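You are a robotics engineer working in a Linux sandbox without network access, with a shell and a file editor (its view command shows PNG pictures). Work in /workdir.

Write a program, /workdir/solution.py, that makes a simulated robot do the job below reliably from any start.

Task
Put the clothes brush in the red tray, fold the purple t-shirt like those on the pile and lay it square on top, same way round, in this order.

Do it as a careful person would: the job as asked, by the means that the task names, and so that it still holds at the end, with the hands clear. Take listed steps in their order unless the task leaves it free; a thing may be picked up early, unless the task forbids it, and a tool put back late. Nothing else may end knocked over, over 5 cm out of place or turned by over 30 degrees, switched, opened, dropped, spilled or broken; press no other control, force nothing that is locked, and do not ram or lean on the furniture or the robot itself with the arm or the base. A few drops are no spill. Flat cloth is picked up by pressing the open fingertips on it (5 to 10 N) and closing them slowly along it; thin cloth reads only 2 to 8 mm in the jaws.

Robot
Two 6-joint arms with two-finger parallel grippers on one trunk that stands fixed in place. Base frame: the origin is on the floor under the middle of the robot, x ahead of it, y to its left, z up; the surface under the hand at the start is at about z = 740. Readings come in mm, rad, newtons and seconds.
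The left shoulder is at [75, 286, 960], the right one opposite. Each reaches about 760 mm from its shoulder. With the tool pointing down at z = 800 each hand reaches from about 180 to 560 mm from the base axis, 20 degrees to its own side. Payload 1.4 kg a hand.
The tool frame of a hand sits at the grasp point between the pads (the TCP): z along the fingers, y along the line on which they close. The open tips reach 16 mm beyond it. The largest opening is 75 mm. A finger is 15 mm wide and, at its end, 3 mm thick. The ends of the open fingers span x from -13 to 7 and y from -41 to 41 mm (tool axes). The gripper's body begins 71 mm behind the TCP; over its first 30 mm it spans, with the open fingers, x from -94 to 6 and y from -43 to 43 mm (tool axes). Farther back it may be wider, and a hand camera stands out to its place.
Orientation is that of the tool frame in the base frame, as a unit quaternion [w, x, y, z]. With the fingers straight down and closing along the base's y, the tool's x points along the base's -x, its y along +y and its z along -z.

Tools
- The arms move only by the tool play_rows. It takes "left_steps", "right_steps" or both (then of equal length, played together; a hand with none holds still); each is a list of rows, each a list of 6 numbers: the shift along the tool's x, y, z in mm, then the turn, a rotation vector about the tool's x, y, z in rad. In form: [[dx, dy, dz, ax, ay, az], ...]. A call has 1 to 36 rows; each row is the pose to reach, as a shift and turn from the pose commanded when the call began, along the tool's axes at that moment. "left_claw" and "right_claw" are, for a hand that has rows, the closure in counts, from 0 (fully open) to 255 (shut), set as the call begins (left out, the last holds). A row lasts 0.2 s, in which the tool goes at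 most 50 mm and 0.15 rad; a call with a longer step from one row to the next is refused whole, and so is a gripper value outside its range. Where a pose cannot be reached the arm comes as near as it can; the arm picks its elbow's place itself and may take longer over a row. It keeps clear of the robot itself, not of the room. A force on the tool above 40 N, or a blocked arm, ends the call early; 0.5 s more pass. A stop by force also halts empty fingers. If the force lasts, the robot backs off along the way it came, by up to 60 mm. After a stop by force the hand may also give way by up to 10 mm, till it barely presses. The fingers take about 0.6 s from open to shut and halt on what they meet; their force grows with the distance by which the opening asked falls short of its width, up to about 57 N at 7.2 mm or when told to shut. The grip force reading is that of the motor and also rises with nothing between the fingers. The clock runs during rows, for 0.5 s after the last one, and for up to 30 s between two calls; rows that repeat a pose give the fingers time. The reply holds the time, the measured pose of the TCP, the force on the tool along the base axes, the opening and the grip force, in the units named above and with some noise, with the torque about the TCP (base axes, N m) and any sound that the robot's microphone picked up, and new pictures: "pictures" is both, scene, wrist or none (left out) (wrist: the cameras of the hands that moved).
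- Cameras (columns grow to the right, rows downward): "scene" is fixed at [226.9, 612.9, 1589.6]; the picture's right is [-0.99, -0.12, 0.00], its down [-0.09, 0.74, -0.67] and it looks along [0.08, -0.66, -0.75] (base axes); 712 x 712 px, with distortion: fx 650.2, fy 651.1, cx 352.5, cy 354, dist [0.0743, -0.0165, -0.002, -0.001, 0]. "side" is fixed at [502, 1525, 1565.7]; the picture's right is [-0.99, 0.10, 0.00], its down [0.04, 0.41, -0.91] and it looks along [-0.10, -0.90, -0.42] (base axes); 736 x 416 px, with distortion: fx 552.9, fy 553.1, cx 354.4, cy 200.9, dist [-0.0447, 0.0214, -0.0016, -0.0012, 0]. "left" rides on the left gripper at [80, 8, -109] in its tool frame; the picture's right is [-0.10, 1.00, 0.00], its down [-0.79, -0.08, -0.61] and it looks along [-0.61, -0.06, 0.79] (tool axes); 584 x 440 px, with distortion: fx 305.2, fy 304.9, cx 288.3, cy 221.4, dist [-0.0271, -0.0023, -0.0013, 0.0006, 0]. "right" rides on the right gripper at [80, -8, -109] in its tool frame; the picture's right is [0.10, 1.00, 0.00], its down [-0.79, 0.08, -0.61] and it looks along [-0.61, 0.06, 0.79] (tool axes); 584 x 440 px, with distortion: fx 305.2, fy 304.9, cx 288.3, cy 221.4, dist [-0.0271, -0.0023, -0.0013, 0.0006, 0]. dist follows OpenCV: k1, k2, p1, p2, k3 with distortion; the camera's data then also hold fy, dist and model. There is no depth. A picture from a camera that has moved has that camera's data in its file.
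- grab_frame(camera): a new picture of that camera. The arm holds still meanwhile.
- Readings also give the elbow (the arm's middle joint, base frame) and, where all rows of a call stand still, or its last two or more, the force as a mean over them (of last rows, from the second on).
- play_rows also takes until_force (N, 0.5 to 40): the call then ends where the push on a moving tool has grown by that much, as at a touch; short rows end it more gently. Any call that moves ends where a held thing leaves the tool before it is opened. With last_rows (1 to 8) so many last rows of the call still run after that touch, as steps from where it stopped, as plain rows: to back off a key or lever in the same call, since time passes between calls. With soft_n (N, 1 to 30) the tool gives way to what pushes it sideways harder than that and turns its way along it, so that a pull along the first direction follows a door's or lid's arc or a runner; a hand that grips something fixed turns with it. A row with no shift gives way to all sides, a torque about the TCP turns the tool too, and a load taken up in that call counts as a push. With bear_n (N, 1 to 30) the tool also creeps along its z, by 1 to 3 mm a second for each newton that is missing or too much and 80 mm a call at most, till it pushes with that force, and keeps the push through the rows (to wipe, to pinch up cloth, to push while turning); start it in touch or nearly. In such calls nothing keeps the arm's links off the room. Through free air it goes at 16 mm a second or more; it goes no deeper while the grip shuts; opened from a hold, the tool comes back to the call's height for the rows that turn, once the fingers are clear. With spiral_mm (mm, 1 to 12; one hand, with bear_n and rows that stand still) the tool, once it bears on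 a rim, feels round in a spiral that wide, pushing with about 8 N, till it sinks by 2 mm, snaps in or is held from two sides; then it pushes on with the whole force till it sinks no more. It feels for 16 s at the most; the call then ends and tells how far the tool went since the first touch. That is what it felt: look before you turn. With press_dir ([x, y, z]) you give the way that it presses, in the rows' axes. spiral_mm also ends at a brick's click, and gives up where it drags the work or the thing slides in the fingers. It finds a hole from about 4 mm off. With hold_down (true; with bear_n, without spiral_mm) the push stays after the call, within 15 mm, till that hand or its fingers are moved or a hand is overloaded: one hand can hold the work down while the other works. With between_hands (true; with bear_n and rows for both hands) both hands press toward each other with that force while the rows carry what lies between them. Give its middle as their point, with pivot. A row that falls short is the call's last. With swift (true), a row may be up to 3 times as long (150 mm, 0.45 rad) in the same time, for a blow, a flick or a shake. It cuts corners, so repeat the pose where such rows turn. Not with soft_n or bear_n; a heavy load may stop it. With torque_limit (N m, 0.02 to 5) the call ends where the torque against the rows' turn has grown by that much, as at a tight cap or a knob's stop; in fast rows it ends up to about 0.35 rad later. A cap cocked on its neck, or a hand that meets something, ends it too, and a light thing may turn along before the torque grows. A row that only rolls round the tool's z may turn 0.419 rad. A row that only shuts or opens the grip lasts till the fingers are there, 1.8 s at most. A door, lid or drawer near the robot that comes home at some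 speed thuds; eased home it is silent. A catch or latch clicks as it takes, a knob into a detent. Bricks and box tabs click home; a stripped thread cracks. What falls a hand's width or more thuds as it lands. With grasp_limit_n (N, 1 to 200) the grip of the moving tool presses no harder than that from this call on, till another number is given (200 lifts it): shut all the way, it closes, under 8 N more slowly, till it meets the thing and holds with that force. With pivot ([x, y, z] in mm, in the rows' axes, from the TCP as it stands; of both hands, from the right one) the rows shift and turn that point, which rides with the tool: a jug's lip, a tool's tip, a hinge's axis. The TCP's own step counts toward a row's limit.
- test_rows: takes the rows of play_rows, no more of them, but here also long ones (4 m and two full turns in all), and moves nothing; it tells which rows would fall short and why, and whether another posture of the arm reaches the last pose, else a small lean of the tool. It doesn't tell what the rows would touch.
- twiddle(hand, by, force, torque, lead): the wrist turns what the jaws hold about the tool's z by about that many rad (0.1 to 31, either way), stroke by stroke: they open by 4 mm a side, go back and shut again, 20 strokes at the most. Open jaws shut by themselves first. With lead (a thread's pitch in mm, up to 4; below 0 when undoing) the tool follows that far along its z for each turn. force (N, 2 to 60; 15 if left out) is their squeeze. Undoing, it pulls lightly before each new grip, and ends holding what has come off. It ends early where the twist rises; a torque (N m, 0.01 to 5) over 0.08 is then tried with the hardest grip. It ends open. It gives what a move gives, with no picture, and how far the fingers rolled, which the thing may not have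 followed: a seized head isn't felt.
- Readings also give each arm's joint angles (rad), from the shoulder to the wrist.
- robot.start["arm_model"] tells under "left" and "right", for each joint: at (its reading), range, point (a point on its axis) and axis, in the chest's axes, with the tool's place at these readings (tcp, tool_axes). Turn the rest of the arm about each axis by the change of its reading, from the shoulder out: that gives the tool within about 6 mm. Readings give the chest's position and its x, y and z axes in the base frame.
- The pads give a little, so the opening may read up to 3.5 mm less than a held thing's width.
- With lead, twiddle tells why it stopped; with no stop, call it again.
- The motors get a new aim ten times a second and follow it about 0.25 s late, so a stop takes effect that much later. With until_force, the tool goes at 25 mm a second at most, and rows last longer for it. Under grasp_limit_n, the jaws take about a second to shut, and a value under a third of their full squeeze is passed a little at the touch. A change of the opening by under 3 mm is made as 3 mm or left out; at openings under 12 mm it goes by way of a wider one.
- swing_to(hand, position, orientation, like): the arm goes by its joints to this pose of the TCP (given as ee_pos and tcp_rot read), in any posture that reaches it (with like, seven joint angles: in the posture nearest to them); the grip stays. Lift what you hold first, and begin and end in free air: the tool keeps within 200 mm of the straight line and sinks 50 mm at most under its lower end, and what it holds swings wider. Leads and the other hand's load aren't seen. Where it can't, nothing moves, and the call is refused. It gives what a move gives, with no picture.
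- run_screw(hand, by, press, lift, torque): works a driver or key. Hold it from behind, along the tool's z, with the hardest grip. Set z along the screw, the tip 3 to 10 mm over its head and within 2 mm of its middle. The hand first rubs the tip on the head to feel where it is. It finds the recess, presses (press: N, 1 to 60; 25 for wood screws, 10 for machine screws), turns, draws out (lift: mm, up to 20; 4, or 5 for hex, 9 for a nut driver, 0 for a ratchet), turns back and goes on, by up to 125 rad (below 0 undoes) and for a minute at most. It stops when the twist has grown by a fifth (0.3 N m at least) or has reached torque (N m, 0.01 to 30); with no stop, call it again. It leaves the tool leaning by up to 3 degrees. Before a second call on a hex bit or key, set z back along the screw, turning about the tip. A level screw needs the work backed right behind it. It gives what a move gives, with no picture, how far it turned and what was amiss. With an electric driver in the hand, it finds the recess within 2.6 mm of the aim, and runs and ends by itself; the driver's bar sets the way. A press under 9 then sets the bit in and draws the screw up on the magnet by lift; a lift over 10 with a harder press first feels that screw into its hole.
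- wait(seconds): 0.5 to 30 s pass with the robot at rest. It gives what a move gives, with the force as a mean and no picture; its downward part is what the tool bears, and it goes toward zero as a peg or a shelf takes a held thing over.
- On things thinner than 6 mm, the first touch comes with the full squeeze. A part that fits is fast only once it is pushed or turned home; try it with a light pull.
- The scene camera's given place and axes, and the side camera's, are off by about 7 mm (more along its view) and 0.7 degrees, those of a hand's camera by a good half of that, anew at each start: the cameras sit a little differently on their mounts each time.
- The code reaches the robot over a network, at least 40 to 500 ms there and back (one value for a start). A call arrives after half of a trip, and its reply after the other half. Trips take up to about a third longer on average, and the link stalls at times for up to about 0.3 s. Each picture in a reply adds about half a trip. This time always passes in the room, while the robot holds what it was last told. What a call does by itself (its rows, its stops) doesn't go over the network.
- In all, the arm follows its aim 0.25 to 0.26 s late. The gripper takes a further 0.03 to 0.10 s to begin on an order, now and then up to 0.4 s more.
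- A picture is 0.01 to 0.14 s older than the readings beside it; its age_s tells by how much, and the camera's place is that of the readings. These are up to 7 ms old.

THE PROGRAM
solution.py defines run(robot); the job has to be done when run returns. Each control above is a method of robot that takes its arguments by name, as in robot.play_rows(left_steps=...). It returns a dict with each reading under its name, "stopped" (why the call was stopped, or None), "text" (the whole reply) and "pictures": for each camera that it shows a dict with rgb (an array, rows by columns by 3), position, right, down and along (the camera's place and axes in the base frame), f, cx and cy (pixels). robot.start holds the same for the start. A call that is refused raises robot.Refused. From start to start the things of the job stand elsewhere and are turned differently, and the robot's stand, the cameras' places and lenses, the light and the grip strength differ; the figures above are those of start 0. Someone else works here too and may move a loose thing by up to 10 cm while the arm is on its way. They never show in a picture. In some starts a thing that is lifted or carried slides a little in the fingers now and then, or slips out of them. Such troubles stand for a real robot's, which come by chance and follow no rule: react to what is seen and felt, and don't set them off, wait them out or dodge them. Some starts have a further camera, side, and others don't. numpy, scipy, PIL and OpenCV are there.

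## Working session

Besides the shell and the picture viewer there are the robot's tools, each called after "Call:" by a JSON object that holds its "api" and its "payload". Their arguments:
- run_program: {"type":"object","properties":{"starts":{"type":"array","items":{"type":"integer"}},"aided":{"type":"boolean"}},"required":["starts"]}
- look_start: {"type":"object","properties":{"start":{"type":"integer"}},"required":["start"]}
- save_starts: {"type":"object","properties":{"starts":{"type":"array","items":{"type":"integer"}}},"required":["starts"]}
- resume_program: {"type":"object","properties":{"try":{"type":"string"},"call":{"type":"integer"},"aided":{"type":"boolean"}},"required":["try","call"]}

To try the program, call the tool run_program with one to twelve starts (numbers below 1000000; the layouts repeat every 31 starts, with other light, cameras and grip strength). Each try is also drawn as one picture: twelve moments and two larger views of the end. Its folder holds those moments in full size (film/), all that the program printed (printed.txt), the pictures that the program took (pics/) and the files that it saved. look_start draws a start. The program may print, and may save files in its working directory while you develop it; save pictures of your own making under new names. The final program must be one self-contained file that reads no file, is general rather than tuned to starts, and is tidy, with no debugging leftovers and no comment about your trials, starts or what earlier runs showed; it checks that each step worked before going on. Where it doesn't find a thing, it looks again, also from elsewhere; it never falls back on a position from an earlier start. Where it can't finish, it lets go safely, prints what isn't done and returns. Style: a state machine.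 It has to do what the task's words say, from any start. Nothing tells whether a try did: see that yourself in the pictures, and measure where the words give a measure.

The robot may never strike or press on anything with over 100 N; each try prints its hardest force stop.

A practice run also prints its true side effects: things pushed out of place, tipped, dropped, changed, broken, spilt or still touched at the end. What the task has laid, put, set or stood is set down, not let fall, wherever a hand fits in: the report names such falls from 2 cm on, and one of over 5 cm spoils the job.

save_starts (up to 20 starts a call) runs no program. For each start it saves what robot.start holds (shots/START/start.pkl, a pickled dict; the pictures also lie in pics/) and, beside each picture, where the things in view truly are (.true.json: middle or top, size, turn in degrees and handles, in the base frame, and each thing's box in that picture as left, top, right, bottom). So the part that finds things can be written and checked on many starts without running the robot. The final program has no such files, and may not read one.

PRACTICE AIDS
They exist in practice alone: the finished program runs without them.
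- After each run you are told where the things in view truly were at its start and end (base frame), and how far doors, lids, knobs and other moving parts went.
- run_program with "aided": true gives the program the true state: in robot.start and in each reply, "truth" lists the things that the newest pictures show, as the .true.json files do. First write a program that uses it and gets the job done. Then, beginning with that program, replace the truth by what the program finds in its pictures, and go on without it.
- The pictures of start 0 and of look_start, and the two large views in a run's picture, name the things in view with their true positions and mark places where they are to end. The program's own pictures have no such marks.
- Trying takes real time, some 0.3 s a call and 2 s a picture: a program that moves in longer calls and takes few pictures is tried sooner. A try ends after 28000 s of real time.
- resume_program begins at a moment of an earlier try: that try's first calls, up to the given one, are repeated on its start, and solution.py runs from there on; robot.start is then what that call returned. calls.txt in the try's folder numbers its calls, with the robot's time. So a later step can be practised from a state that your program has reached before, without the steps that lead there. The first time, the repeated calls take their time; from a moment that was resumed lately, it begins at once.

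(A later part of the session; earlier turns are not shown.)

```bash
cd /workdir/runs; for d in 014_start*; do echo "$d $(grep ^variant $d/log.txt | cut -c1-200)"; awk '/\] press/{n++} n==3' $d/log.txt | head -7 | grep -E "left pos|right pos" | cut -c1-150; done 2>/dev/null | head -64; awk '/\] press/{n++} n==3' 014_start0/log.txt | head -30 | cut -c1-150
```

```text
014_start0 variant {'L': 240, 'inset': 30, 'claw': 0, 'depth': 22, 'dH': 12, 'edge': 270, 'drag': 20, 'pitch': 35, 'skew': 0, 'slack': 0}
    left pos [424.1  61.8 757.9] err [ 3.1 -3.2 16.5] rot [-0.9 -0.9  0.2] F [-1.9  2.9 12.4] w 74.9 0.3
    right pos [414.  -98.4 756.6] err [-7.  -0.4 15.2] rot [-0.1  2.6 -0.7] F [-4.3 -3.8 18.2] w 74.9 0.1
    left pos [430.9  53.5 757.2] err [  9.9 -11.5  15.8] rot [-2.9 -2.1 -0.1] F [-2.6  0.8 10.8] w 6.7 45.2
    right pos [422.9 -88.4 756.2] err [ 1.9  9.6 14.8] rot [ 2.7  1.  -0.4] F [-3.5 -1.9 14. ] w 4.3 35.9
014_start124 variant {'L': 240, 'inset': 30, 'claw': 0, 'depth': 22, 'dH': -40, 'edge': 270, 'drag': 20, 'pitch': 35, 'skew': 0, 'slack': 0}
    left pos [421.1  65.9 757.7] err [ 2.1 -1.1 16.3] rot [-1.  -0.7  0.4] F [-0.1  2.3 12.9] w 74.9 0.0
    right pos [414.2 -95.1 758.3] err [-4.8 -1.1 16.9] rot [ 0.1  2.3 -0.5] F [-3.5 -3.6 19.5] w 74.9 0.0
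    left pos [429.8  57.  757. ] err [ 10.8 -10.   15.6] rot [-3.3 -2.2  0.4] F [-2.3  1.  11.8] w 6.1 45.4
    right pos [424.1 -85.5 757.6] err [ 5.1  8.5 16.2] rot [ 3.  -0.  -0.6] F [-3.  -1.6 15.6] w 6.1 36.1
014_start155 variant {'L': 240, 'inset': 30, 'claw': 0, 'depth': 22, 'dH': -75, 'edge': 270, 'drag': -10, 'pitch': 35, 'skew': 0, 'slack': 0}
    left pos [416.1  62.2 757.2] err [ 1.1 -6.3 15.8] rot [-1.6 -0.2  0.1] F [-4.1  4.6 14. ] w 74.9 0.4
    right pos [407.4 -91.1 758.1] err [-7.6  0.4 16.7] rot [-0.2  2.3 -0.6] F [-5.6 -4.3 18.4] w 74.6 0.1
    left pos [425.   52.7 756.9] err [ 10.  -15.8  15.5] rot [-3.8 -2.1 -0. ] F [-2.7  2.1 11.1] w 6.3 32.3
    right pos [418.2 -81.1 757.8] err [ 3.2 10.4 16.4] rot [ 2.7  0.3 -0.3] F [-3.2 -1.1 14.3] w 6.6 39.2
014_start186 variant {'L': 240, 'inset': 30, 'claw': 0, 'depth': 22, 'dH': 12, 'edge': 270, 'drag': 20, 'pitch': 0, 'skew': 0, 'slack': 0}
    left pos [420.4  78.6 757. ] err [ 3.4 -5.9 15.6] rot [-1.7 -0.3  0.3] F [-3.2  3.9 15.6] w 75.0 0.0
    right pos [412.  -84.7 758.3] err [-5.   2.8 16.9] rot [ 0.2  2.  -0.4] F [-3.8 -1.8 17.1] w 74.7 0.1
    left pos [429.9  69.1 756.6] err [ 12.9 -15.4  15.2] rot [-3.9 -2.1 -0. ] F [-0.5  1.4 12.6] w 5.9 46.9
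    right pos [424.7 -75.  757.8] err [ 7.7 12.5 16.4] rot [ 2.7 -0.7 -0. ] F [-0.7 -1.  15.1] w 7.1 44.7
014_start217 variant {'L': 240, 'inset': 42, 'claw': 0, 'depth': 32, 'dH': -15, 'edge': 270, 'drag': 45, 'pitch': 35, 'skew': 0, 'slack': 0}
    left pos [428.   45.  756.5] err [ 6.  -9.  25.1] rot [-3.  -0.7  0.6] F [-2.9  4.3 18.1] w 74.9 0.7
    right pos [418.5 -83.7 757.3] err [-3.5  6.3 25.9] rot [ 1.7  2.2 -1.1] F [-4.4 -4.3 23.4] w 74.9 0.6
    left pos [437.9  33.3 756.2] err [ 15.9 -20.7  24.8] rot [-5.7 -3.   0.1] F [-1.3  1.8 14.7] w 6.2 40.9
    right pos [430.2 -71.5 756.5] err [ 8.2 18.5 25.1] rot [ 5.3 -0.1 -0.5] F [-4.  -3.9 19.2] w 6.2 43.9
014_start248 variant {'L': 240, 'inset': 30, 'claw': 60, 'depth': 22, 'dH': 12, 'edge': 270, 'drag': 20, 'pitch': 35, 'skew': 0, 'slack': 0}
    left pos [423.   68.8 757.4] err [ 5.  -4.2 16. ] rot [-1.5 -0.7  0.5] F [-3.2  3.1 12.2] w 57.6 0.6
    right pos [411.5 -91.4 757.9] err [-6.5  1.6 16.5] rot [ 0.4  2.  -0.5] F [-5.1 -3.1 20.2] w 57.4 0.1
    left pos [430.3  61.  756.8] err [ 12.3 -12.   15.4] rot [-3.6 -2.3  0.3] F [-3.   2.4 12. ] w 6.1 35.4
    right pos [421.3 -83.  757.9] err [ 3.3 10.  16.5] rot [ 2.7  0.2 -0.5] F [-4.  -3.4 17. ] w 6.1 38.4
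014_start279 variant {'L': 240, 'inset': 15, 'claw': 100, 'depth': 22, 'dH': 12, 'edge': 270, 'drag': 20, 'pitch': 35, 'skew': 0, 'slack': 0}
    left pos [423.   83.8 756.4] err [ 4.  -5.7 15. ] rot [-1.7 -1.   0.2] F [-1.1  1.2 11.3] w 45.1 0.4
    right pos [ 413.1 -108.1  757.6] err [-5.9 -0.6 16.2] rot [-0.1  2.  -0.5] F [-2.3 -1.8 17.3] w 45.5 0.1
    left pos [431.   79.2 755.9] err [ 12.  -10.3  14.5] rot [-2.7 -2.5  0.1] F [-1.9  1.9 11.4] w 4.1 36.6
    right pos [ 421.1 -101.   757. ] err [ 2.1  6.5 15.6] rot [ 1.7  0.6 -0.3] F [-3.3 -2.7 16.1] w 4.1 35.2
014_start31 variant {'L': 240, 'inset': 45, 'claw': 0, 'depth': 22, 'dH': 12, 'edge': 270, 'drag': 20, 'pitch': 35, 'skew': 0, 'slack': 0}
    left pos [423.4  49.2 757.2] err [ 4.4 -4.3 15.8] rot [-1.5 -0.4  0.4] F [-5.8  4.2 13.6] w 74.8 0.4
    right pos [411.2 -79.6 758.1] err [-7.8  0.9 16.7] rot [ 0.3  2.4 -0.4] F [-4.5 -4.2 17.2] w 75.0 0.1
    left pos [433.   39.7 757.4] err [ 14.  -13.8  16. ] rot [-3.7 -2.4 -0.1] F [-1.3  1.8  9.4] w 6.4 44.6
    right pos [420.3 -70.3 757.9] err [ 1.3 10.2 16.5] rot [ 2.8  0.7 -0.2] F [-2.1 -1.7 15. ] w 6.7 38.2
014_start310 variant {'L': 240, 'inset': 35, 'claw': 0, 'depth': 22, 'dH': 12, 'edge': 270, 'drag': 20, 'pitch': 35, 'skew': 35, 'slack': 0}
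    left pos [416.9  67.4 755.8] err [ 0.9  3.7 14.4] rot [-0.8  0.   0.5] F [-5.1  7.6 13.7] w 74.8 0.0
    right pos [417.6 -94.9 757.6] err [ 1.6 -4.2 16.2] rot [ 0.8  0.9 -0.9] F [-1.9 -6.  12.7] w 74.5 0.0
    left pos [428.1  49.4 756.4] err [ 12.1 -14.3  15. ] rot [-4.  -3.1 -0.3] F [-2.6 -0.2  9.5] w 6.1 34.8
    right pos [425.4 -79.1 756.6] err [ 9.4 11.6 15.2] rot [ 2.8 -1.7  0.5] F [-2.5 -1.1 10.5] w 4.8 34.1
014_start341 variant {'L': 240, 'inset': 35, 'claw': 0, 'depth': 22, 'dH': 12, 'edge': 270, 'drag': 20, 'pitch': 35, 'skew': -25, 'slack': 0}
    left pos [431.7  53.5 758.7] err [ 3.7 -5.9 17.3] rot [-2.1 -0.5  0.6] F [-2.8  3.4 12.6] w 75.0 0.1
    right pos [418.3 -92.8 757.6] err [-9.7 -6.4 16.2] rot [-0.9  2.7 -1. ] F [-5.2 -3.9 17.1] w 74.4 0.0
    left pos [432.   50.4 757.6] err [ 4.  -9.  16.2] rot [-2.4 -0.1  1.1] F [-2.2  2.7 11. ] w 6.1 49.0
    right pos [423.7 -86.  757.5] err [-4.3  0.4 16.1] rot [ 1.1  2.1 -1.1] F [-2.2 -2.  15.2] w 3.8 35.5
014_start62 variant {'L': 240, 'inset': 18, 'claw': 0, 'depth': 22, 'dH': 12, 'edge': 270, 'drag': 20, 'pitch': 35, 'skew': 0, 'slack': 0}
    left pos [420.4  80.6 756.5] err [ 2.4 -6.4 15.1] rot [-1.5 -0.7  0.6] F [-4.6  3.3 14.4] w 75.0 0.1
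    right pos [ 404.1 -122.9  756.9] err [-13.9  -1.9  15.5] rot [ 0.3  3.  -0.6] F [-3.9 -4.2 17.4] w 74.9 0.6
    left pos [431.7  72.8 755.8] err [ 13.7 -14.2  14.4] rot [-3.5 -2.8  0.1] F [-2.1  2.5 11.3] w 6.0 35.8
    right pos [ 409.  -113.3  757.1] err [-9.   7.7 15.7] rot [ 2.7  2.2 -0.7] F [-3.4 -1.7 16.6] w 5.9 35.7
014_start93 variant {'L': 240, 'inset': 30, 'claw': 0, 'depth': 22, 'dH': -15, 'edge': 270, 'drag': 20, 'pitch': 35, 'skew': 0, 'slack': 0}
    left pos [416.9  66.5 756.8] err [ 2.9 -5.  15.4] rot [-2.2 -0.3  0.2] F [-4.2  4.4 15.5] w 75.0 0.1
    right pos [407.1 -98.4 757.7] err [-6.9  1.1 16.3] rot [ 0.4  2.4 -0.5] F [-3.4 -4.2 21.4] w 74.8 0.6
    left pos [426.6  56.6 756.8] err [ 12.6 -14.9  15.4] rot [-4.4 -2.2  0. ] F [-2.1  2.1 12.3] w 6.7 32.7
    right pos [418.4 -86.7 757.3] err [ 4.4 12.8 15.9] rot [ 3.2  0.  -0.1] F [-3.4 -3.2 15.9] w 6.1 35.7
[19] press t=58.9 real=19.5 stop=None
    left pos [424.1  61.8 757.9] err [ 3.1 -3.2 16.5] rot [-0.9 -0.9  0.2] F [-1.9  2.9 12.4] w 74.9 0.3
    right pos [414.  -98.4 756.6] err [-7.  -0.4 15.2] rot [-0.1  2.6 -0.7] F [-4.3 -3.8 18.2] w 74.9 0.1
   moments {'left': array([ 0.35,  0.03, -0.05]), 'right': array([-0.22,  0.05,  0.01])}
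[20] pinch t=62.7 real=85.2 stop=None
    left pos [430.9  53.5 757.2] err [  9.9 -11.5  15.8] rot [-2.9 -2.1 -0.1] F [-2.6  0.8 10.8] w 6.7 45.2
    right pos [422.9 -88.4 756.2] err [ 1.9  9.6 14.8] rot [ 2.7  1.  -0.4] F [-3.5 -1.9 14. ] w 4.3 35.9
[21] up t=65.9 real=78.6 stop=None
    left pos [504.4  64.8 964.7] err [ -8.5  -0.2 -22.8] rot [ 1.2  2.3 -0.5] F [ 0.1  0.2 -0.8] w 6.5 44.0
    right pos [507.9 -96.2 954.8] err [ -5.    1.8 -32.7] rot [-1.3  5.3 -0. ] F [-0.8 -0.5 -1.2] w 4.3 34.5
[22] down t=70.7 real=88.1 stop=None
    left pos [294.6  63.3 764.6] err [ 2.8 -1.7 -5.7] rot [ 0.  -1.2  0.1] F [ 0.7  1.2 -0.2] w 6.5 44.1
    right pos [ 282.5 -101.8  760.8] err [-9.3 -3.8 -9.5] rot [-1.2  3.1 -0.1] F [ 3.   0.1 -1.1] w 4.3 34.9
[23] open t=72.0 real=26.4 stop=None
    left pos [293.6  64.6 763.9] err [ 1.8 -0.4 -6.4] rot [ 0.4 -1.  -0. ] F [0.5 0.4 2.7] w 30.5 0.0
    right pos [ 282.  -100.8  761.1] err [-9.8 -2.8 -9.2] rot [-1.1  3.   0. ] F [ 0.9 -0.7  1.4] w 31.2 0.2
[24] out t=73.1 real=19.4 stop=None
    left pos [264.9  65.3 769.2] err [  8.1 -24.7 -71.1] rot [ 0.9 -0.3 -0.4] F [ 2.1 -0.6  0.6] w 30.5 0.0
    right pos [ 262.  -101.2  769.3] err [  5.2  21.8 -71. ] rot [-1.1  3.2 -0.1] F [ 0.8  1.9 -3.3] w 31.2 0.0
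    > left hand out of reach, approached as far as the arm can: row 2 (row 2: the arm would meet the robot's body; short by 8.0 mm and 0.0 rad)
    > right hand out of reach, approached as far as the arm can: row 2 (row 2: the arm would meet the robot's body; short by 15.0 mm and 0.0 rad)
[25] away t=75.3 real=21.7 stop=None
    left pos [293.8 243.1 877.3] err [-6.2  3.1 -2.7] rot [0.2 0.2 0.2] F [-3.6  0.  -1.4] w 30.5 0.1
    right pos [ 297.2 -239.5  879.8] err [-2.8  0.5 -0.2] rot [-0.5 -0.1  0.3] F [-3.1 -0.1 -1.5] w 31.2 0.1
[26] park t=79.2 real=7.3 stop=None
    left pos [107.1 572.5 925.6] err [-2.9  2.5 -4.4] rot [-0.2 -0.1 -0.1] F [0.1 0.9 0.2] w 30.5 0.1
    right pos [ 109.2 -570.   931.7] err [-0.8  0.   1.7] rot [-0.4 -0.3  0.8] F [ 1.   1.4 -0.7] w 31.2 0.1
{'own_corners': [[486.0, 77.0, 749.0], [471.0, -94.0, 742.0], [465.0, -32.0, 747.0], [449.0, -4.0, 754.0]], 'neck': [519.0, -10.0, 742.0], 'top_z': 78
packet 264.0 517.0 -133.0 106.0
[27] hover t=84.0 real=9.2 stop=None
```

```bash
cd /workdir; ls; ls src dev; wc -l src/* dev/*.py; cat dev/build.sh
```

```text
__pycache__
dev
pics
runs
shots
solution.py
src
start0
view
dev:
__pycache__
base.py
build.sh
counter
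crop.py
dry.py
exp010.py
exp015.py
exp017.py
fake.py
fold.py
fold2.py
hook.py
kin.py
last.sh
layouts.py
logs.sh
mont.py
om.py
ortho.py
see.py
summ.py
t_brush.py
t_cal.py
t_col.py
t_find.py
t_frame.py
t_ik.py
t_park.py
t_pile.py
t_pile2.py
t_tip.py
t_tip2.py
t_tip3.py
tab.py

src:
1_geometry.py
2_sight.py
3_motion.py
4_brush.py
6_job.py
  108 src/1_geometry.py
  166 src/2_sight.py
  143 src/3_motion.py
   77 src/4_brush.py
  119 src/6_job.py
  131 dev/base.py
   13 dev/crop.py
   18 dev/dry.py
   95 dev/exp010.py
   24 dev/exp015.py
   47 dev/exp017.py
   66 dev/fake.py
  119 dev/fold.py
   87 dev/fold2.py
   43 dev/hook.py
   48 dev/kin.py
   19 dev/layouts.py
   16 dev/mont.py
   14 dev/om.py
   26 dev/ortho.py
   26 dev/see.py
   24 dev/summ.py
   26 dev/t_brush.py
   14 dev/t_cal.py
   15 dev/t_col.py
   28 dev/t_find.py
   10 dev/t_frame.py
    7 dev/t_ik.py
   17 dev/t_park.py
   11 dev/t_pile.py
   23 dev/t_pile2.py
   10 dev/t_tip.py
   15 dev/t_tip2.py
   28 dev/t_tip3.py
   10 dev/tab.py
 1643 total
#!/bin/bash
# build.sh [experiment]: solution.py from src, with the development hooks if an experiment is named
cd /workdir; cat src/[0-9]_*.py > solution.py
[ -n "$1" ] && cat dev/hook.py dev/$1.py >> solution.py
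python3 -m py_compile solution.py && wc -l solution.py
```

```bash
cd /workdir; cat src/1_geometry.py src/2_sight.py
```

```text
"""Put the brush in the tray, fold the t-shirt and lay it square on the pile.

Lengths are in mm and angles in degrees, in the robot's base frame.
A pose is (position, rotation matrix) of a TCP; a spot is (x, y, heading) on the table.
"""
import itertools
import re

import cv2
import numpy as np
from scipy.optimize import least_squares
from scipy.spatial import cKDTree
from scipy.spatial.transform import Rotation

HANDS = ("left", "right")
SIDE = {"left": 1, "right": -1}
ARM_BASE = {"left": np.array([60.0, 300.0]), "right": np.array([60.0, -300.0])}
DOWN = np.diag([-1.0, 1.0, -1.0])
UP = np.array([0.0, 0.0, 1.0])
TIP = np.array([0.0, 0.0, 16.0])
HAND_CAMERA = np.array([80.0, 0.0, -109.0])

TABLE = 740.0
CLOTH = TABLE + 2
BRUSH_TOP = TABLE + 34
TRAY_FLOOR = TABLE + 4
PILE_TOP = TABLE + 41
PILE_LENGTH, PILE_WIDTH = 244.0, 215.0


class Trouble(Exception):
    """A step did not go as it should."""


# ---------------------------------------------------------------- geometry

def turn(axis, angle):
    c, s = np.cos(np.radians(angle)), np.sin(np.radians(angle))
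    return np.array({"x": [[1, 0, 0], [0, c, -s], [0, s, c]],
                     "y": [[c, 0, s], [0, 1, 0], [-s, 0, c]],
                     "z": [[c, -s, 0], [s, c, 0], [0, 0, 1]]}[axis])


def facing(heading, lean=0.0, roll=0.0):
    """Fingers down and closing across the heading, leaning ahead and rolled to the left."""
    return turn("z", heading) @ turn("x", roll) @ turn("y", -lean) @ DOWN


def bearing(vector):
    return float(np.degrees(np.arctan2(vector[1], vector[0])))


def azimuth(hand, point):
    return bearing(np.asarray(point)[:2] - ARM_BASE[hand])


def nearest_axis(heading, wanted):
    """Of a line's two headings, the one nearer to the wanted heading."""
    return wanted + (heading - wanted + 90) % 180 - 90


def at(spot, ahead=0.0, left=0.0):
    return spot[:2] + turn("z", spot[2])[:2, :2] @ [ahead, left]


def local(spot, points):
    return (np.asarray(points)[..., :2] - spot[:2]) @ turn("z", spot[2])[:2, :2]


def apart(a, b):
    return float(np.hypot(a[0] - b[0], a[1] - b[1]))


def tip_of(pose):
    return pose[0] + pose[1] @ TIP


def tips_at(point, height, rotation):
    """The pose with the finger ends over a point and their lowest edge at a height."""
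    return np.r_[point[:2], height + 7 * abs(rotation[2, 0])] - rotation @ TIP, rotation


def moved(pose, shift):
    return pose[0] + shift, pose[1]


def leeway(hand, pose):
    """How far a pose lies inside the arm's range: degrees to a joint limit or spare reach / 3."""
    position, rotation = pose
    fingers = rotation[:, 2]
    wrist = position - 44.1 * rotation[:, 0] - 166.4 * fingers
    outward, across, _ = turn("z", azimuth(hand, wrist)).T
    link = fingers - across * (fingers @ across)
    link /= np.linalg.norm(link)
    ahead = apart(wrist, ARM_BASE[hand]) - 20 - 73.9 * (link @ outward)
    above = wrist[2] - 960 - 73.9 * link[2]
    upper, fore, span = 264.0, 252.2, np.hypot(ahead, above)
    elbow = np.arccos(np.clip((upper ** 2 + fore ** 2 - span ** 2) / (2 * upper * fore), -1, 1))
    rise = np.arctan2(above, ahead) + np.arccos(
        np.clip((upper ** 2 + span ** 2 - fore ** 2) / (2 * upper * span), -1, 1))
    shoulder, bend = np.pi / 2 - rise, elbow - 0.2402
    pitch = rise + bend - np.pi - np.arctan2(link[2], link @ outward)
    sway = np.arcsin(np.clip(fingers @ across, -1, 1))
    hinge = np.cross(link, across)
    twist = np.arctan2(np.cross(hinge, rotation[:, 0]) @ fingers, -hinge @ rotation[:, 0])
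    limits = (2.059 - shoulder, shoulder + 1.536, bend - 0.035, 3.054 - bend,
              1.536 - abs(pitch), 1.536 - abs(sway), 2.059 - abs(twist))
    return min((upper + fore - span) / 3, np.degrees(min(limits)))


# ---------------------------------------------------------------- sight

PURPLE, RED, WOOD = 43.0, -4.0, -57.0
WORK_AREA = np.array([[150.0, -780.0], [900.0, 640.0]])


def prism(length, width, corner, heights):
    """Vertices of an upright block with rounded corners."""
    ring = [np.array([np.sign(c) * (length / 2 - corner), np.sign(s) * (width / 2 - corner)])
            + corner * np.array([c, s])
            for c, s in ((np.cos(a), np.sin(a)) for a in np.radians(np.arange(11.25, 360, 22.5)))]
    return np.array([[*point, z] for z in heights for point in ring])


BRUSH = prism(130, 44, 18, (BRUSH_TOP - 16, BRUSH_TOP))
TRAY = prism(190, 110, 0, (TABLE, TABLE + 28))
PILE = prism(PILE_LENGTH - 8, PILE_WIDTH - 14, 15, (TABLE + 8, PILE_TOP - 4))
FINGERS = np.array([(x, side * y, z) for xs, y, z in (((7, -7), 3, 16), ((8, -38), 13, -29))
                    for x in xs for side in (1, -1)], float)
NECK = 484.0
HALF_SHIRT = [(0, 182), (293, 183), (279, 219), (378, 280), (388, 273), (460, 146),
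              (490, 74), (502, 59), (488, 38), (NECK, 0)]
SHIRT = np.array([(u, v, CLOTH) for u, v in HALF_SHIRT]
                 + [(u, -v, CLOTH) for u, v in HALF_SHIRT[-2::-1]])


def evenly(polygon):
    """Points 4 mm apart along a polygon's edge."""
    ring = np.r_[polygon, polygon[:1]]
    run = np.r_[0, np.cumsum(np.linalg.norm(np.diff(ring, axis=0), axis=1))]
    marks = np.arange(0, min(run[-1], 8000), 4.0)
    return np.c_[np.interp(marks, run, ring[:, 0]), np.interp(marks, run, ring[:, 1])]


def gaps_to(polygon, points):
    """Distance of each point from the edge of a polygon."""
    edges = np.roll(polygon, -1, axis=0) - polygon
    offsets = points[:, None] - polygon
    share = np.clip((offsets * edges).sum(2) / ((edges ** 2).sum(1) + 1e-9), 0, 1)
    return np.linalg.norm(offsets - share[..., None] * edges, axis=2).min(1)


class View:
    """A picture with its camera, corrected by a shift (mm) and a rotation vector (rad)."""

    def __init__(self, picture, correction):
        self.picture = picture
        self.eye = np.asarray(picture["position"]) + correction[:3]
        self.axes = Rotation.from_rotvec(correction[3:]).apply(
            np.array([picture["right"], picture["down"], picture["along"]]))
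        self.lens = np.array([[picture["f"], 0, picture["cx"]],
                              [0, picture.get("fy", picture["f"]), picture["cy"]], [0, 0, 1.0]])
        self.distortion = np.asarray(picture.get("dist", np.zeros(5)), float)
        self.tint = None

    def pixels(self, points):
        seen = (np.reshape(points, (-1, 3)) - self.eye) @ self.axes.T
        flat = cv2.projectPoints(seen, np.zeros(3), np.zeros(3), self.lens, self.distortion)[0]
        return flat.reshape(*np.shape(points)[:-1], 2)

    def onto(self, pixels, height):
        """Where the rays through these pixels meet a level plane."""
        flat = cv2.undistortPoints(np.reshape(pixels, (-1, 1, 2)).astype(float),
                                   self.lens, self.distortion)[:, 0]
        rays = np.c_[flat, np.ones(len(flat))] @ self.axes
        return self.eye[:2] + rays[:, :2] * (height - self.eye[2]) / np.minimum(rays[:, 2:], -1e-3)

    def sample(self, layer, points):
        where = self.pixels(points).astype(np.float32)
        return cv2.remap(layer, where[..., 0], where[..., 1], cv2.INTER_LINEAR)

    def strength(self, hue):
        """How strongly each pixel has this hue, taking the table's colour as grey."""
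        if self.tint is None:
            light = np.log(cv2.GaussianBlur(self.picture["rgb"].astype(np.float32), (0, 0), 0.7) + 6)
            light[..., ::2] -= light[..., 1:2]
            grid = np.stack(np.meshgrid(np.arange(200, 800, 15.0), np.arange(-650, 550, 15.0), TABLE), -1)
            table = self.sample(light, grid[:, :, 0]).reshape(-1, 3)
            table = table[table[:, 1] > 1]
            grey = np.median(table[table[:, 1] > np.median(table[:, 1])], axis=0)
            self.tint = (light - grey)[..., ::2]
        axes = turn("z", hue)[:2, :2].astype(np.float32)
        along, aside = np.moveaxis(self.tint @ axes, -1, 0)
        return along * (abs(aside) < 0.4 * along)

    def outlines(self, hue, height):
        """The outlines of this hue in the work area, as points 4 mm apart at a height."""
        mask = (self.strength(hue) > 0.22).astype(np.uint8)
        mask = cv2.morphologyEx(mask, cv2.MORPH_OPEN, np.ones((3, 3), np.uint8))
        mask = cv2.resize(mask, None, fx=2, fy=2, interpolation=cv2.INTER_NEAREST)
        found = []
        for contour in cv2.findContours(mask, cv2.RETR_EXTERNAL, cv2.CHAIN_APPROX_NONE)[0]:
            if len(contour) < 100:
                continue
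            points = self.onto(contour[:, 0] / 2 - 0.25, height)
            points = cv2.blur(np.r_[points[-4:], points, points[:4]], (1, 9))[4:-4]
            middle = points.mean(0)
            if np.all(middle > WORK_AREA[0]) and np.all(middle < WORK_AREA[1]):
                found.append(evenly(points))
        return found

    def silhouette(self, shape, spot, height):
        """The outline that a shape at a spot shows, cast onto a level plane."""
        points = shape @ turn("z", spot[2]).T + [spot[0], spot[1], 0]
        scale = (self.eye[2] - height) / (self.eye[2] - points[:, 2:])
        cast = self.eye[:2] + (points[:, :2] - self.eye[:2]) * scale
        if shape is SHIRT:
            return cast
        return cast[cv2.convexHull(cast.astype(np.float32), returnPoints=False)[:, 0]]

    def in_frame(self, points, height):
        where = self.pixels(np.c_[points, np.full(len(points), height)])
        return np.all((where > 3) & (where < np.array(self.picture["rgb"].shape[1::-1]) - 4), axis=1)

    def match(self, shape, outline, height, guess):
        """Fit a shape to an outline; gives the spot and the share of its edge that bears it out."""
        spot = np.asarray(guess, float)
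        for slack in (15.0, 3.0):
            spot = spot + least_squares(
                lambda step: gaps_to(self.silhouette(shape, spot + step, height), outline), np.zeros(3),
                loss="cauchy", f_scale=slack, xtol=1e-2, ftol=1e-3, max_nfev=25).x
        edge = evenly(self.silhouette(shape, spot, height))
        shown = edge[self.in_frame(edge, height)]
        met = cKDTree(outline).query(shown)[0] < (12 if shape is PILE else 7)
        return spot, met.sum() / max(len(shown), 0.55 * len(edge))

    def find(self, shape, hue, need, hint=None):
        """The spot of a thing of known shape and hue, or None if too little of its edge shows."""
        height = shape[:, 2].mean()
        full = cv2.contourArea(cv2.convexHull(shape[:, :2].astype(np.float32)))
        best, self.share = None, need
        for outline in self.outlines(hue, height):
            moments = cv2.moments(outline.astype(np.float32))
            guesses = [] if hint is None or cKDTree(outline).query(hint[:2])[0] > 250 else [hint]
            whole = self.in_frame(outline, height)
            if 0.3 * full < moments["m00"] < 2.2 * full:
                middle = np.array([moments["m10"], moments["m01"]]) / moments["m00"]
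                heading = bearing((moments["mu20"] - moments["mu02"], 2 * moments["mu11"])) / 2
                guess = np.r_[middle - 0.8 * shape[:, :2].mean(0), 0 if hue == PURPLE else heading]
                guesses.append(guess)
                if not whole.all():
                    guesses.append(guess + np.r_[0.5 * (outline[~whole].mean(0) - middle), 0])
            for guess in guesses if whole.sum() > 20 else ():
                spot, share = self.match(shape, outline[whole], height, guess)
                if share > self.share:
                    best, self.share = spot, share
        return best

    def find_fingertips(self, pose):
        """The pixel of the shut fingers' end in front of the shirt, or None."""
        tip, search, size = tip_of(pose), 38, 17
        sight = (tip - self.eye) / np.linalg.norm(tip - self.eye)
        across = np.cross(sight, UP) / np.linalg.norm(np.cross(sight, UP))
        plane = np.array([across, np.cross(sight, across)])
        ticks = np.arange(-search - size, search + size + 1.0)
        purple = self.sample(self.strength(PURPLE), tip + np.stack(np.meshgrid(ticks, ticks), -1) @ plane)
        wedge = np.zeros((2 * size + 1,) * 2, np.float32)
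        corners = (FINGERS - TIP) @ pose[1].T @ plane.T + size
        cv2.fillConvexPoly(wedge, cv2.convexHull(np.round(corners * 16).astype(np.int32)), 1.0, shift=4)
        misfit = cv2.matchTemplate(np.clip((0.34 - purple) / 0.2, 0, 1).astype(np.float32),
                                   cv2.GaussianBlur(wedge, (0, 0), 1.2), cv2.TM_SQDIFF) / wedge.size
        least, _, where, _ = cv2.minMaxLoc(misfit)
        self.share = least
        return self.pixels(tip + (np.array(where) - search) @ plane) if least < 0.04 else None
```

```bash
cd /workdir; cat src/3_motion.py src/4_brush.py src/6_job.py
```

```text
# ---------------------------------------------------------------- motion

OPEN, SHUT = 0, 255
ROW_SHIFT, ROW_TURN, ROWS_PER_CALL = 49.0, 0.147, 36


def claw_for(opening):
    return int(np.clip(round((75 - opening) * 255 / 75), OPEN, SHUT))


def parked(hand):
    heading = SIDE[hand] * 98
    return np.r_[at(np.r_[ARM_BASE[hand], heading], 270), 930], facing(heading - SIDE[hand] * 20, 10)


def drawn_back(hand, pose):
    """A pose above the given one and nearer to the arm's base, to come in from."""
    return moved(pose, turn("z", azimuth(hand, pose[0])) @ (-35, 0, 105))


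def between(start, end, share):
    rotation = Rotation.from_matrix(start[1].T @ end[1]).as_rotvec() * share
    return start[0] + (end[0] - start[0]) * share, start[1] @ Rotation.from_rotvec(rotation).as_matrix()


def around(hand, start, end, share):
    """Like between, but on an arc round the arm's base."""
    base = np.r_[ARM_BASE[hand], 0]
    angles = [azimuth(hand, pose[0]) for pose in (start, end)]
    ends = [(turn("z", -a) @ (p - base), turn("z", -a) @ r) for a, (p, r) in zip(angles, (start, end))]
    position, rotation = between(*ends, share)
    swing = turn("z", angles[0] + (angles[1] - angles[0]) * share)
    return base + swing @ position, swing @ rotation


def strides(start, end, step):
    angle = np.arccos(np.clip((np.trace(start[1].T @ end[1]) - 1) / 2, -1, 1))
    return max(np.linalg.norm(end[0] - start[0]) / step, angle / ROW_TURN)


class Arms:
    """Takes the hands through poses. A way maps each moving hand to a list of poses."""

    def __init__(self, robot):
        self.robot = robot
        self.reply = robot.start
        self.aim = {hand: self.pose(hand) for hand in HANDS}
        self.goal = dict(self.aim)
        self.lag = {hand: np.zeros(3) for hand in HANDS}
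        self.astray = set()

    def pose(self, hand):
        w, x, y, z = self.reply[hand + "_tcp_rot"]
        return np.array(self.reply[hand + "_ee_pos"], float), Rotation.from_quat([x, y, z, w]).as_matrix()

    def opening(self, hand):
        return self.reply[hand + "_gripper_width"]

    def miss(self, hand):
        return tip_of(self.goal[hand]) - tip_of(self.pose(hand))

    def steps(self, way):
        """Rows for play_rows: shifts and turns from the commanded pose, in its axes."""
        rows = {}
        for hand, poses in way.items():
            origin, axes = self.aim[hand]
            rows[hand + "_steps"] = [np.r_[axes.T @ (p - origin), Rotation.from_matrix(axes.T @ r).as_rotvec()]
                                     .tolist() for p, r in poses]
        return rows

    def play(self, way, claw=None, **options):
        if claw is not None:
            options.update({hand + "_claw": claw for hand in way})
        self.reply = self.robot.play_rows(**self.steps(way), **options)
        short = re.search(r"out of reach[^(]*\(row (\d+):.*short by ([\d.]+) mm", self.reply["text"])
        for hand, poses in way.items():
            self.aim[hand] = poses[int(short[1]) - 1 if short else -1]
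            if self.reply["stopped"] or short and float(short[2]) > 15:
                self.aim[hand] = self.pose(hand)
        if self.reply["stopped"] or short:
            self.astray.update(way)
        if self.reply["stopped"]:
            raise Trouble(f"the move was stopped: {self.reply['stopped']}")
        return not short

    def move(self, way, step=ROW_SHIFT, hold=0, claw=None, arc=False, **options):
        """Go through the way's poses, all hands in step; False if a pose was out of reach."""
        rows = {hand: [self.aim[hand]] for hand in way}
        for poses in zip(*way.values()):
            legs = {hand: (rows[hand][-1], moved(pose, self.lag[hand])) for hand, pose in zip(way, poses)}
            count = max(1, int(np.ceil(max(strides(*leg, step) for leg in legs.values()))))
            while True:
                shares = np.arange(1, count + 1) / count
                new = {hand: [around(hand, *leg, s) if arc else between(*leg, s) for s in shares]
                       for hand, leg in legs.items()}
                excess = max(strides(a, b, step) for hand in way
                             for a, b in zip([rows[hand][-1]] + new[hand], new[hand]))
                if excess <= 1.001:
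                    break
                count += 1
            for hand in way:
                rows[hand] += new[hand]
        rows = {hand: poses[1:] + poses[-1:] * hold for hand, poses in rows.items()}
        self.goal.update({hand: poses[-1] for hand, poses in way.items()})
        total = len(next(iter(rows.values())))
        return all(self.play({hand: poses[first:first + ROWS_PER_CALL] for hand, poses in rows.items()},
                             claw, **options) for first in range(0, total, ROWS_PER_CALL))

    def travel(self, way, **options):
        """A long move through free air."""
        for hand in way:
            self.lag[hand] = np.zeros(3)
        return self.move(way, arc=True, **options)

    def shift(self, hands, shift, **options):
        return self.move({hand: [moved(self.goal[hand], shift)] for hand in hands}, **options)

    def allow_for_lag(self, hands, share=(1, 1, 1)):
        """The soft joints rest off their aim: from now on, aim beyond by as much."""
        for hand in hands:
            self.lag[hand] = np.clip(self.lag[hand] + self.miss(hand) * share, -25, 25)

    def settle(self, hands, tolerance=3.0):
        if max(np.linalg.norm(self.miss(hand)) for hand in hands) > tolerance:
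            self.allow_for_lag(hands)
            self.shift(hands, 0)

    def grip(self, hands, claw, **options):
        self.play({hand: [self.aim[hand]] for hand in hands}, claw, **options)

    def park(self):
        """Take both hands out of the cameras' way; there, a lost command is set anew."""
        hands = [hand for hand in HANDS if apart(self.goal[hand][0], parked(hand)[0]) > 1]
        if hands:
            self.travel({hand: [parked(hand)] for hand in hands})
        for hand in sorted(self.astray):
            position, rotation = parked(hand)
            x, y, z, w = Rotation.from_matrix(rotation).as_quat()
            self.reply = self.robot.swing_to(hand=hand, position=position.tolist(), orientation=[w, x, y, z])
            self.aim[hand] = parked(hand)
            self.astray.discard(hand)


# ---------------------------------------------------------------- plans for the brush

GRASP_HEIGHT = BRUSH_TOP - 7
ROLLS = (0, 5, 10)


def over_pile(pile, point, margin):
    return bool(np.all(abs(local(pile, point)) < np.array([PILE_LENGTH, PILE_WIDTH]) / 2 + margin))


def camera_clear(pose, pile):
    """Whether the hand's camera stays off the table and the pile."""
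    camera = pose[0] + pose[1] @ HAND_CAMERA
    return camera[2] > (PILE_TOP + 26 if over_pile(pile, camera, 30) else TABLE + 34)


def upright_grasp(brush):
    """The left hand's pose straight over the brush's middle, if it reaches there."""
    pose = np.r_[brush[:2], GRASP_HEIGHT + 2], facing(nearest_axis(brush[2], azimuth("left", brush)))
    return pose if min(leeway("left", moved(pose, z * UP)) for z in (0, 55)) > 3 else None


def leaning_grasp(brush, pile):
    """The right hand's plainest grasp as (pose, lean), or None.

    To reach farther it leans along the brush, takes it nearer to its end, comes a little
    askew so that the jaws turn it, and rolls.
    """
    outward = azimuth("right", brush)
    axis = np.r_[brush[:2], nearest_axis(brush[2], outward)]
    sense = np.sign(axis[2] - outward)
    options = itertools.product(range(0, 49, 4), (0, 15, 28, 36, 45), (0, 8, 16, 24), ROLLS)
    for lean, offset, skew, roll in sorted(options, key=lambda o: np.dot(o, (0.15, 0.2, 0.4, 1))):
        if offset + 0.42 * skew > 46:
            continue
        pose = (np.r_[at(axis, -offset), GRASP_HEIGHT + 0.4 * roll],
                facing(axis[2] - sense * skew, lean, -sense * roll))
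        if camera_clear(pose, pile) and all(leeway("right", moved(pose, z * UP)) > 3 for z in (0, 55)):
            return pose, lean
    return None


def relay_pose(shirt, lean):
    """Where the right hand sets the brush on the flat shirt, in the left hand's reach."""
    poses = [(np.array([x, y, 0.0]) + (GRASP_HEIGHT + 2) * UP, facing(heading, lean))
             for x in (360, 390) for y in (20, 50) for heading in (10, 25)
             if abs(local(shirt, (x, y))[1]) < 130]
    if not poses:
        raise Trouble("there is no place to pass the brush on")
    return max(poses, key=lambda pose: min(leeway("right", moved(pose, z * UP)) for z in (0, 60)))


def fingertip_press(brush, pile):
    """The right hand's pose with its shut fingers on the brush's back, or None."""
    outward = azimuth("right", brush)
    for twist, lean, offset in itertools.product((0, -25, 25, -45, 45), range(30, 66, 3), (0, -20, 20)):
        rotation = facing(outward, lean) @ turn("z", twist)
        pose = tips_at(at(brush, offset), BRUSH_TOP, rotation)
        if camera_clear(pose, pile) and all(leeway("right", moved(pose, z * UP)) > 3 for z in (-15, 30)):
            return pose
    return None


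def drawing_shift(brush, pile, shirt):
    """A slide clear of the cloth that brings the brush within the right hand's grasp, or nearer."""
    cloth = np.array([at(shirt, u, v) for u, v, _ in SHIRT])
    clear = None
    for distance, aside in itertools.product((55, 80, 105), (25, -25, 0)):
        shift = turn("z", azimuth("right", brush) + aside) @ (-distance, 0, 0)
        spine = np.array([at(brush + shift, u) for u in (-45, 0, 45)])
        if gaps_to(cloth, spine).min() > 30 and not any(over_pile(pile, p, 30) for p in spine):
            clear = shift
            if leaning_grasp(brush + 0.8 * shift, pile):
                break
    return clear


# ---------------------------------------------------------------- the job

THINGS = {"brush": (BRUSH, WOOD), "tray": (TRAY, RED), "shirt": (SHIRT, PURPLE), "pile": (PILE, PURPLE)}


class Job:
    """Each state is a method that returns the next state."""

    def __init__(self, robot):
        self.robot = robot
        self.arms = Arms(robot)
        self.correction = np.zeros(6)
        self.view = None
        self.spot = {}

    def glance(self):
        self.view = View(self.robot.grab_frame(camera="scene")["pictures"]["scene"], self.correction)

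    def look(self, *names):
        self.arms.park()
        self.glance()
        for name in names:
            spot = self.view.find(*THINGS[name], 0.6, self.spot.get(name))
            if spot is None:
                raise Trouble(f"the {name} is not to be seen")
            self.spot[name] = spot

    def has_moved(self, name):
        """Whether a new picture shows the thing elsewhere than it was last seen."""
        self.glance()
        spot, before = self.view.find(*THINGS[name], 0.7, self.spot[name]), self.spot[name]
        if spot is None or apart(spot, before) < 7 and abs(nearest_axis(spot[2] - before[2], 0)) < 9:
            return False
        self.spot[name] = spot
        return True

    def take_brush(self, hand, pose):
        """Grasp the brush; gives the height of the grasp."""
        arms = self.arms
        arms.travel({hand: [drawn_back(hand, pose), moved(pose, 50 * UP)]}, claw=OPEN)
        arms.allow_for_lag([hand], (1, 1, 0.5))
        if self.has_moved("brush"):
            raise Trouble("the brush has been moved")
        arms.move({hand: [pose]}, step=20)
        if arms.miss(hand)[2] < -11:
            raise Trouble("a finger came down on the brush")
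        arms.settle([hand])
        arms.grip([hand], SHUT, grasp_limit_n=200)
        self.check_brush_held(hand)
        return arms.pose(hand)[0][2]

    def check_brush_held(self, hand):
        if not 30 < self.arms.opening(hand) < 52:
            raise Trouble("the brush is not in the hand")

    def set_brush_down(self, hand, pose):
        arms = self.arms
        self.check_brush_held(hand)
        arms.allow_for_lag([hand], (1, 1, 0.5))
        arms.move({hand: [moved(pose, -2 * UP)]}, step=12)
        arms.grip([hand], claw_for(62))
        arms.shift([hand], 75 * UP, step=25)

    def find_brush(self):
        self.look("brush", "tray", "pile")
        brush, tray = self.spot["brush"], self.spot["tray"]
        if np.all(abs(local(tray, [at(brush, -45), at(brush, 45)])) < (82, 38)):
            return None
        if upright_grasp(brush):
            return self.brush_to_tray
        return self.pass_brush if leaning_grasp(brush, self.spot["pile"]) else self.draw_brush

    def draw_brush(self):
        """Slide a brush that lies too far out toward the robot under the fingertips."""
        arms, brush = self.arms, self.spot["brush"]
        pose = fingertip_press(brush, self.spot["pile"])
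        shift = drawing_shift(brush, self.spot["pile"], self.spot["shirt"])
        if pose is None or shift is None:
            raise Trouble("the brush is out of reach")
        arms.travel({"right": [drawn_back("right", pose), moved(pose, 25 * UP)]}, claw=SHUT)
        arms.allow_for_lag(["right"], (1, 1, 0.5))
        if self.has_moved("brush"):
            raise Trouble("the brush has been moved")
        arms.move({"right": [moved(pose, -15 * UP)]}, step=10)
        arms.shift(["right"], shift, step=10)
        arms.shift(["right"], 70 * UP, step=25)
        return self.find_brush

    def pass_brush(self):
        arms, pile = self.arms, self.spot["pile"]
        pose, lean = leaning_grasp(self.spot["brush"], pile)
        end = relay_pose(self.spot["shirt"], lean)
        height = self.take_brush("right", pose)
        path = [around("right", pose, end, share) for share in np.linspace(0, 1, 12)]
        low = all(camera_clear(moved(p, 35 * UP), pile) and not over_pile(pile, p[0], 75) for p in path)
        lift = (35 if low else 62) * UP
        arms.shift(["right"], lift, step=15)
        arms.allow_for_lag(["right"], (0, 0, 1))
        arms.move({"right": [moved(end, lift)]}, step=30, arc=True)
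        self.set_brush_down("right", (np.r_[end[0][:2], height + CLOTH - TABLE], end[1]))
        arms.shift(["right"], 60 * UP)
        return self.find_brush

    def brush_to_tray(self):
        arms = self.arms
        height = self.take_brush("left", upright_grasp(self.spot["brush"]))
        arms.shift(["left"], 42 * UP, step=15)
        arms.allow_for_lag(["left"], (0, 0, 1))
        for _ in range(3):
            tray = self.spot["tray"]
            end = np.r_[tray[:2], height + TRAY_FLOOR - CLOTH], facing(nearest_axis(tray[2], azimuth("left", tray)))
            arms.move({"left": [moved(end, 40 * UP)]}, step=30, arc=True)
            if not self.has_moved("tray"):
                break
        self.set_brush_down("left", end)
        arms.shift(["left"], 60 * UP)
        return self.find_brush
```

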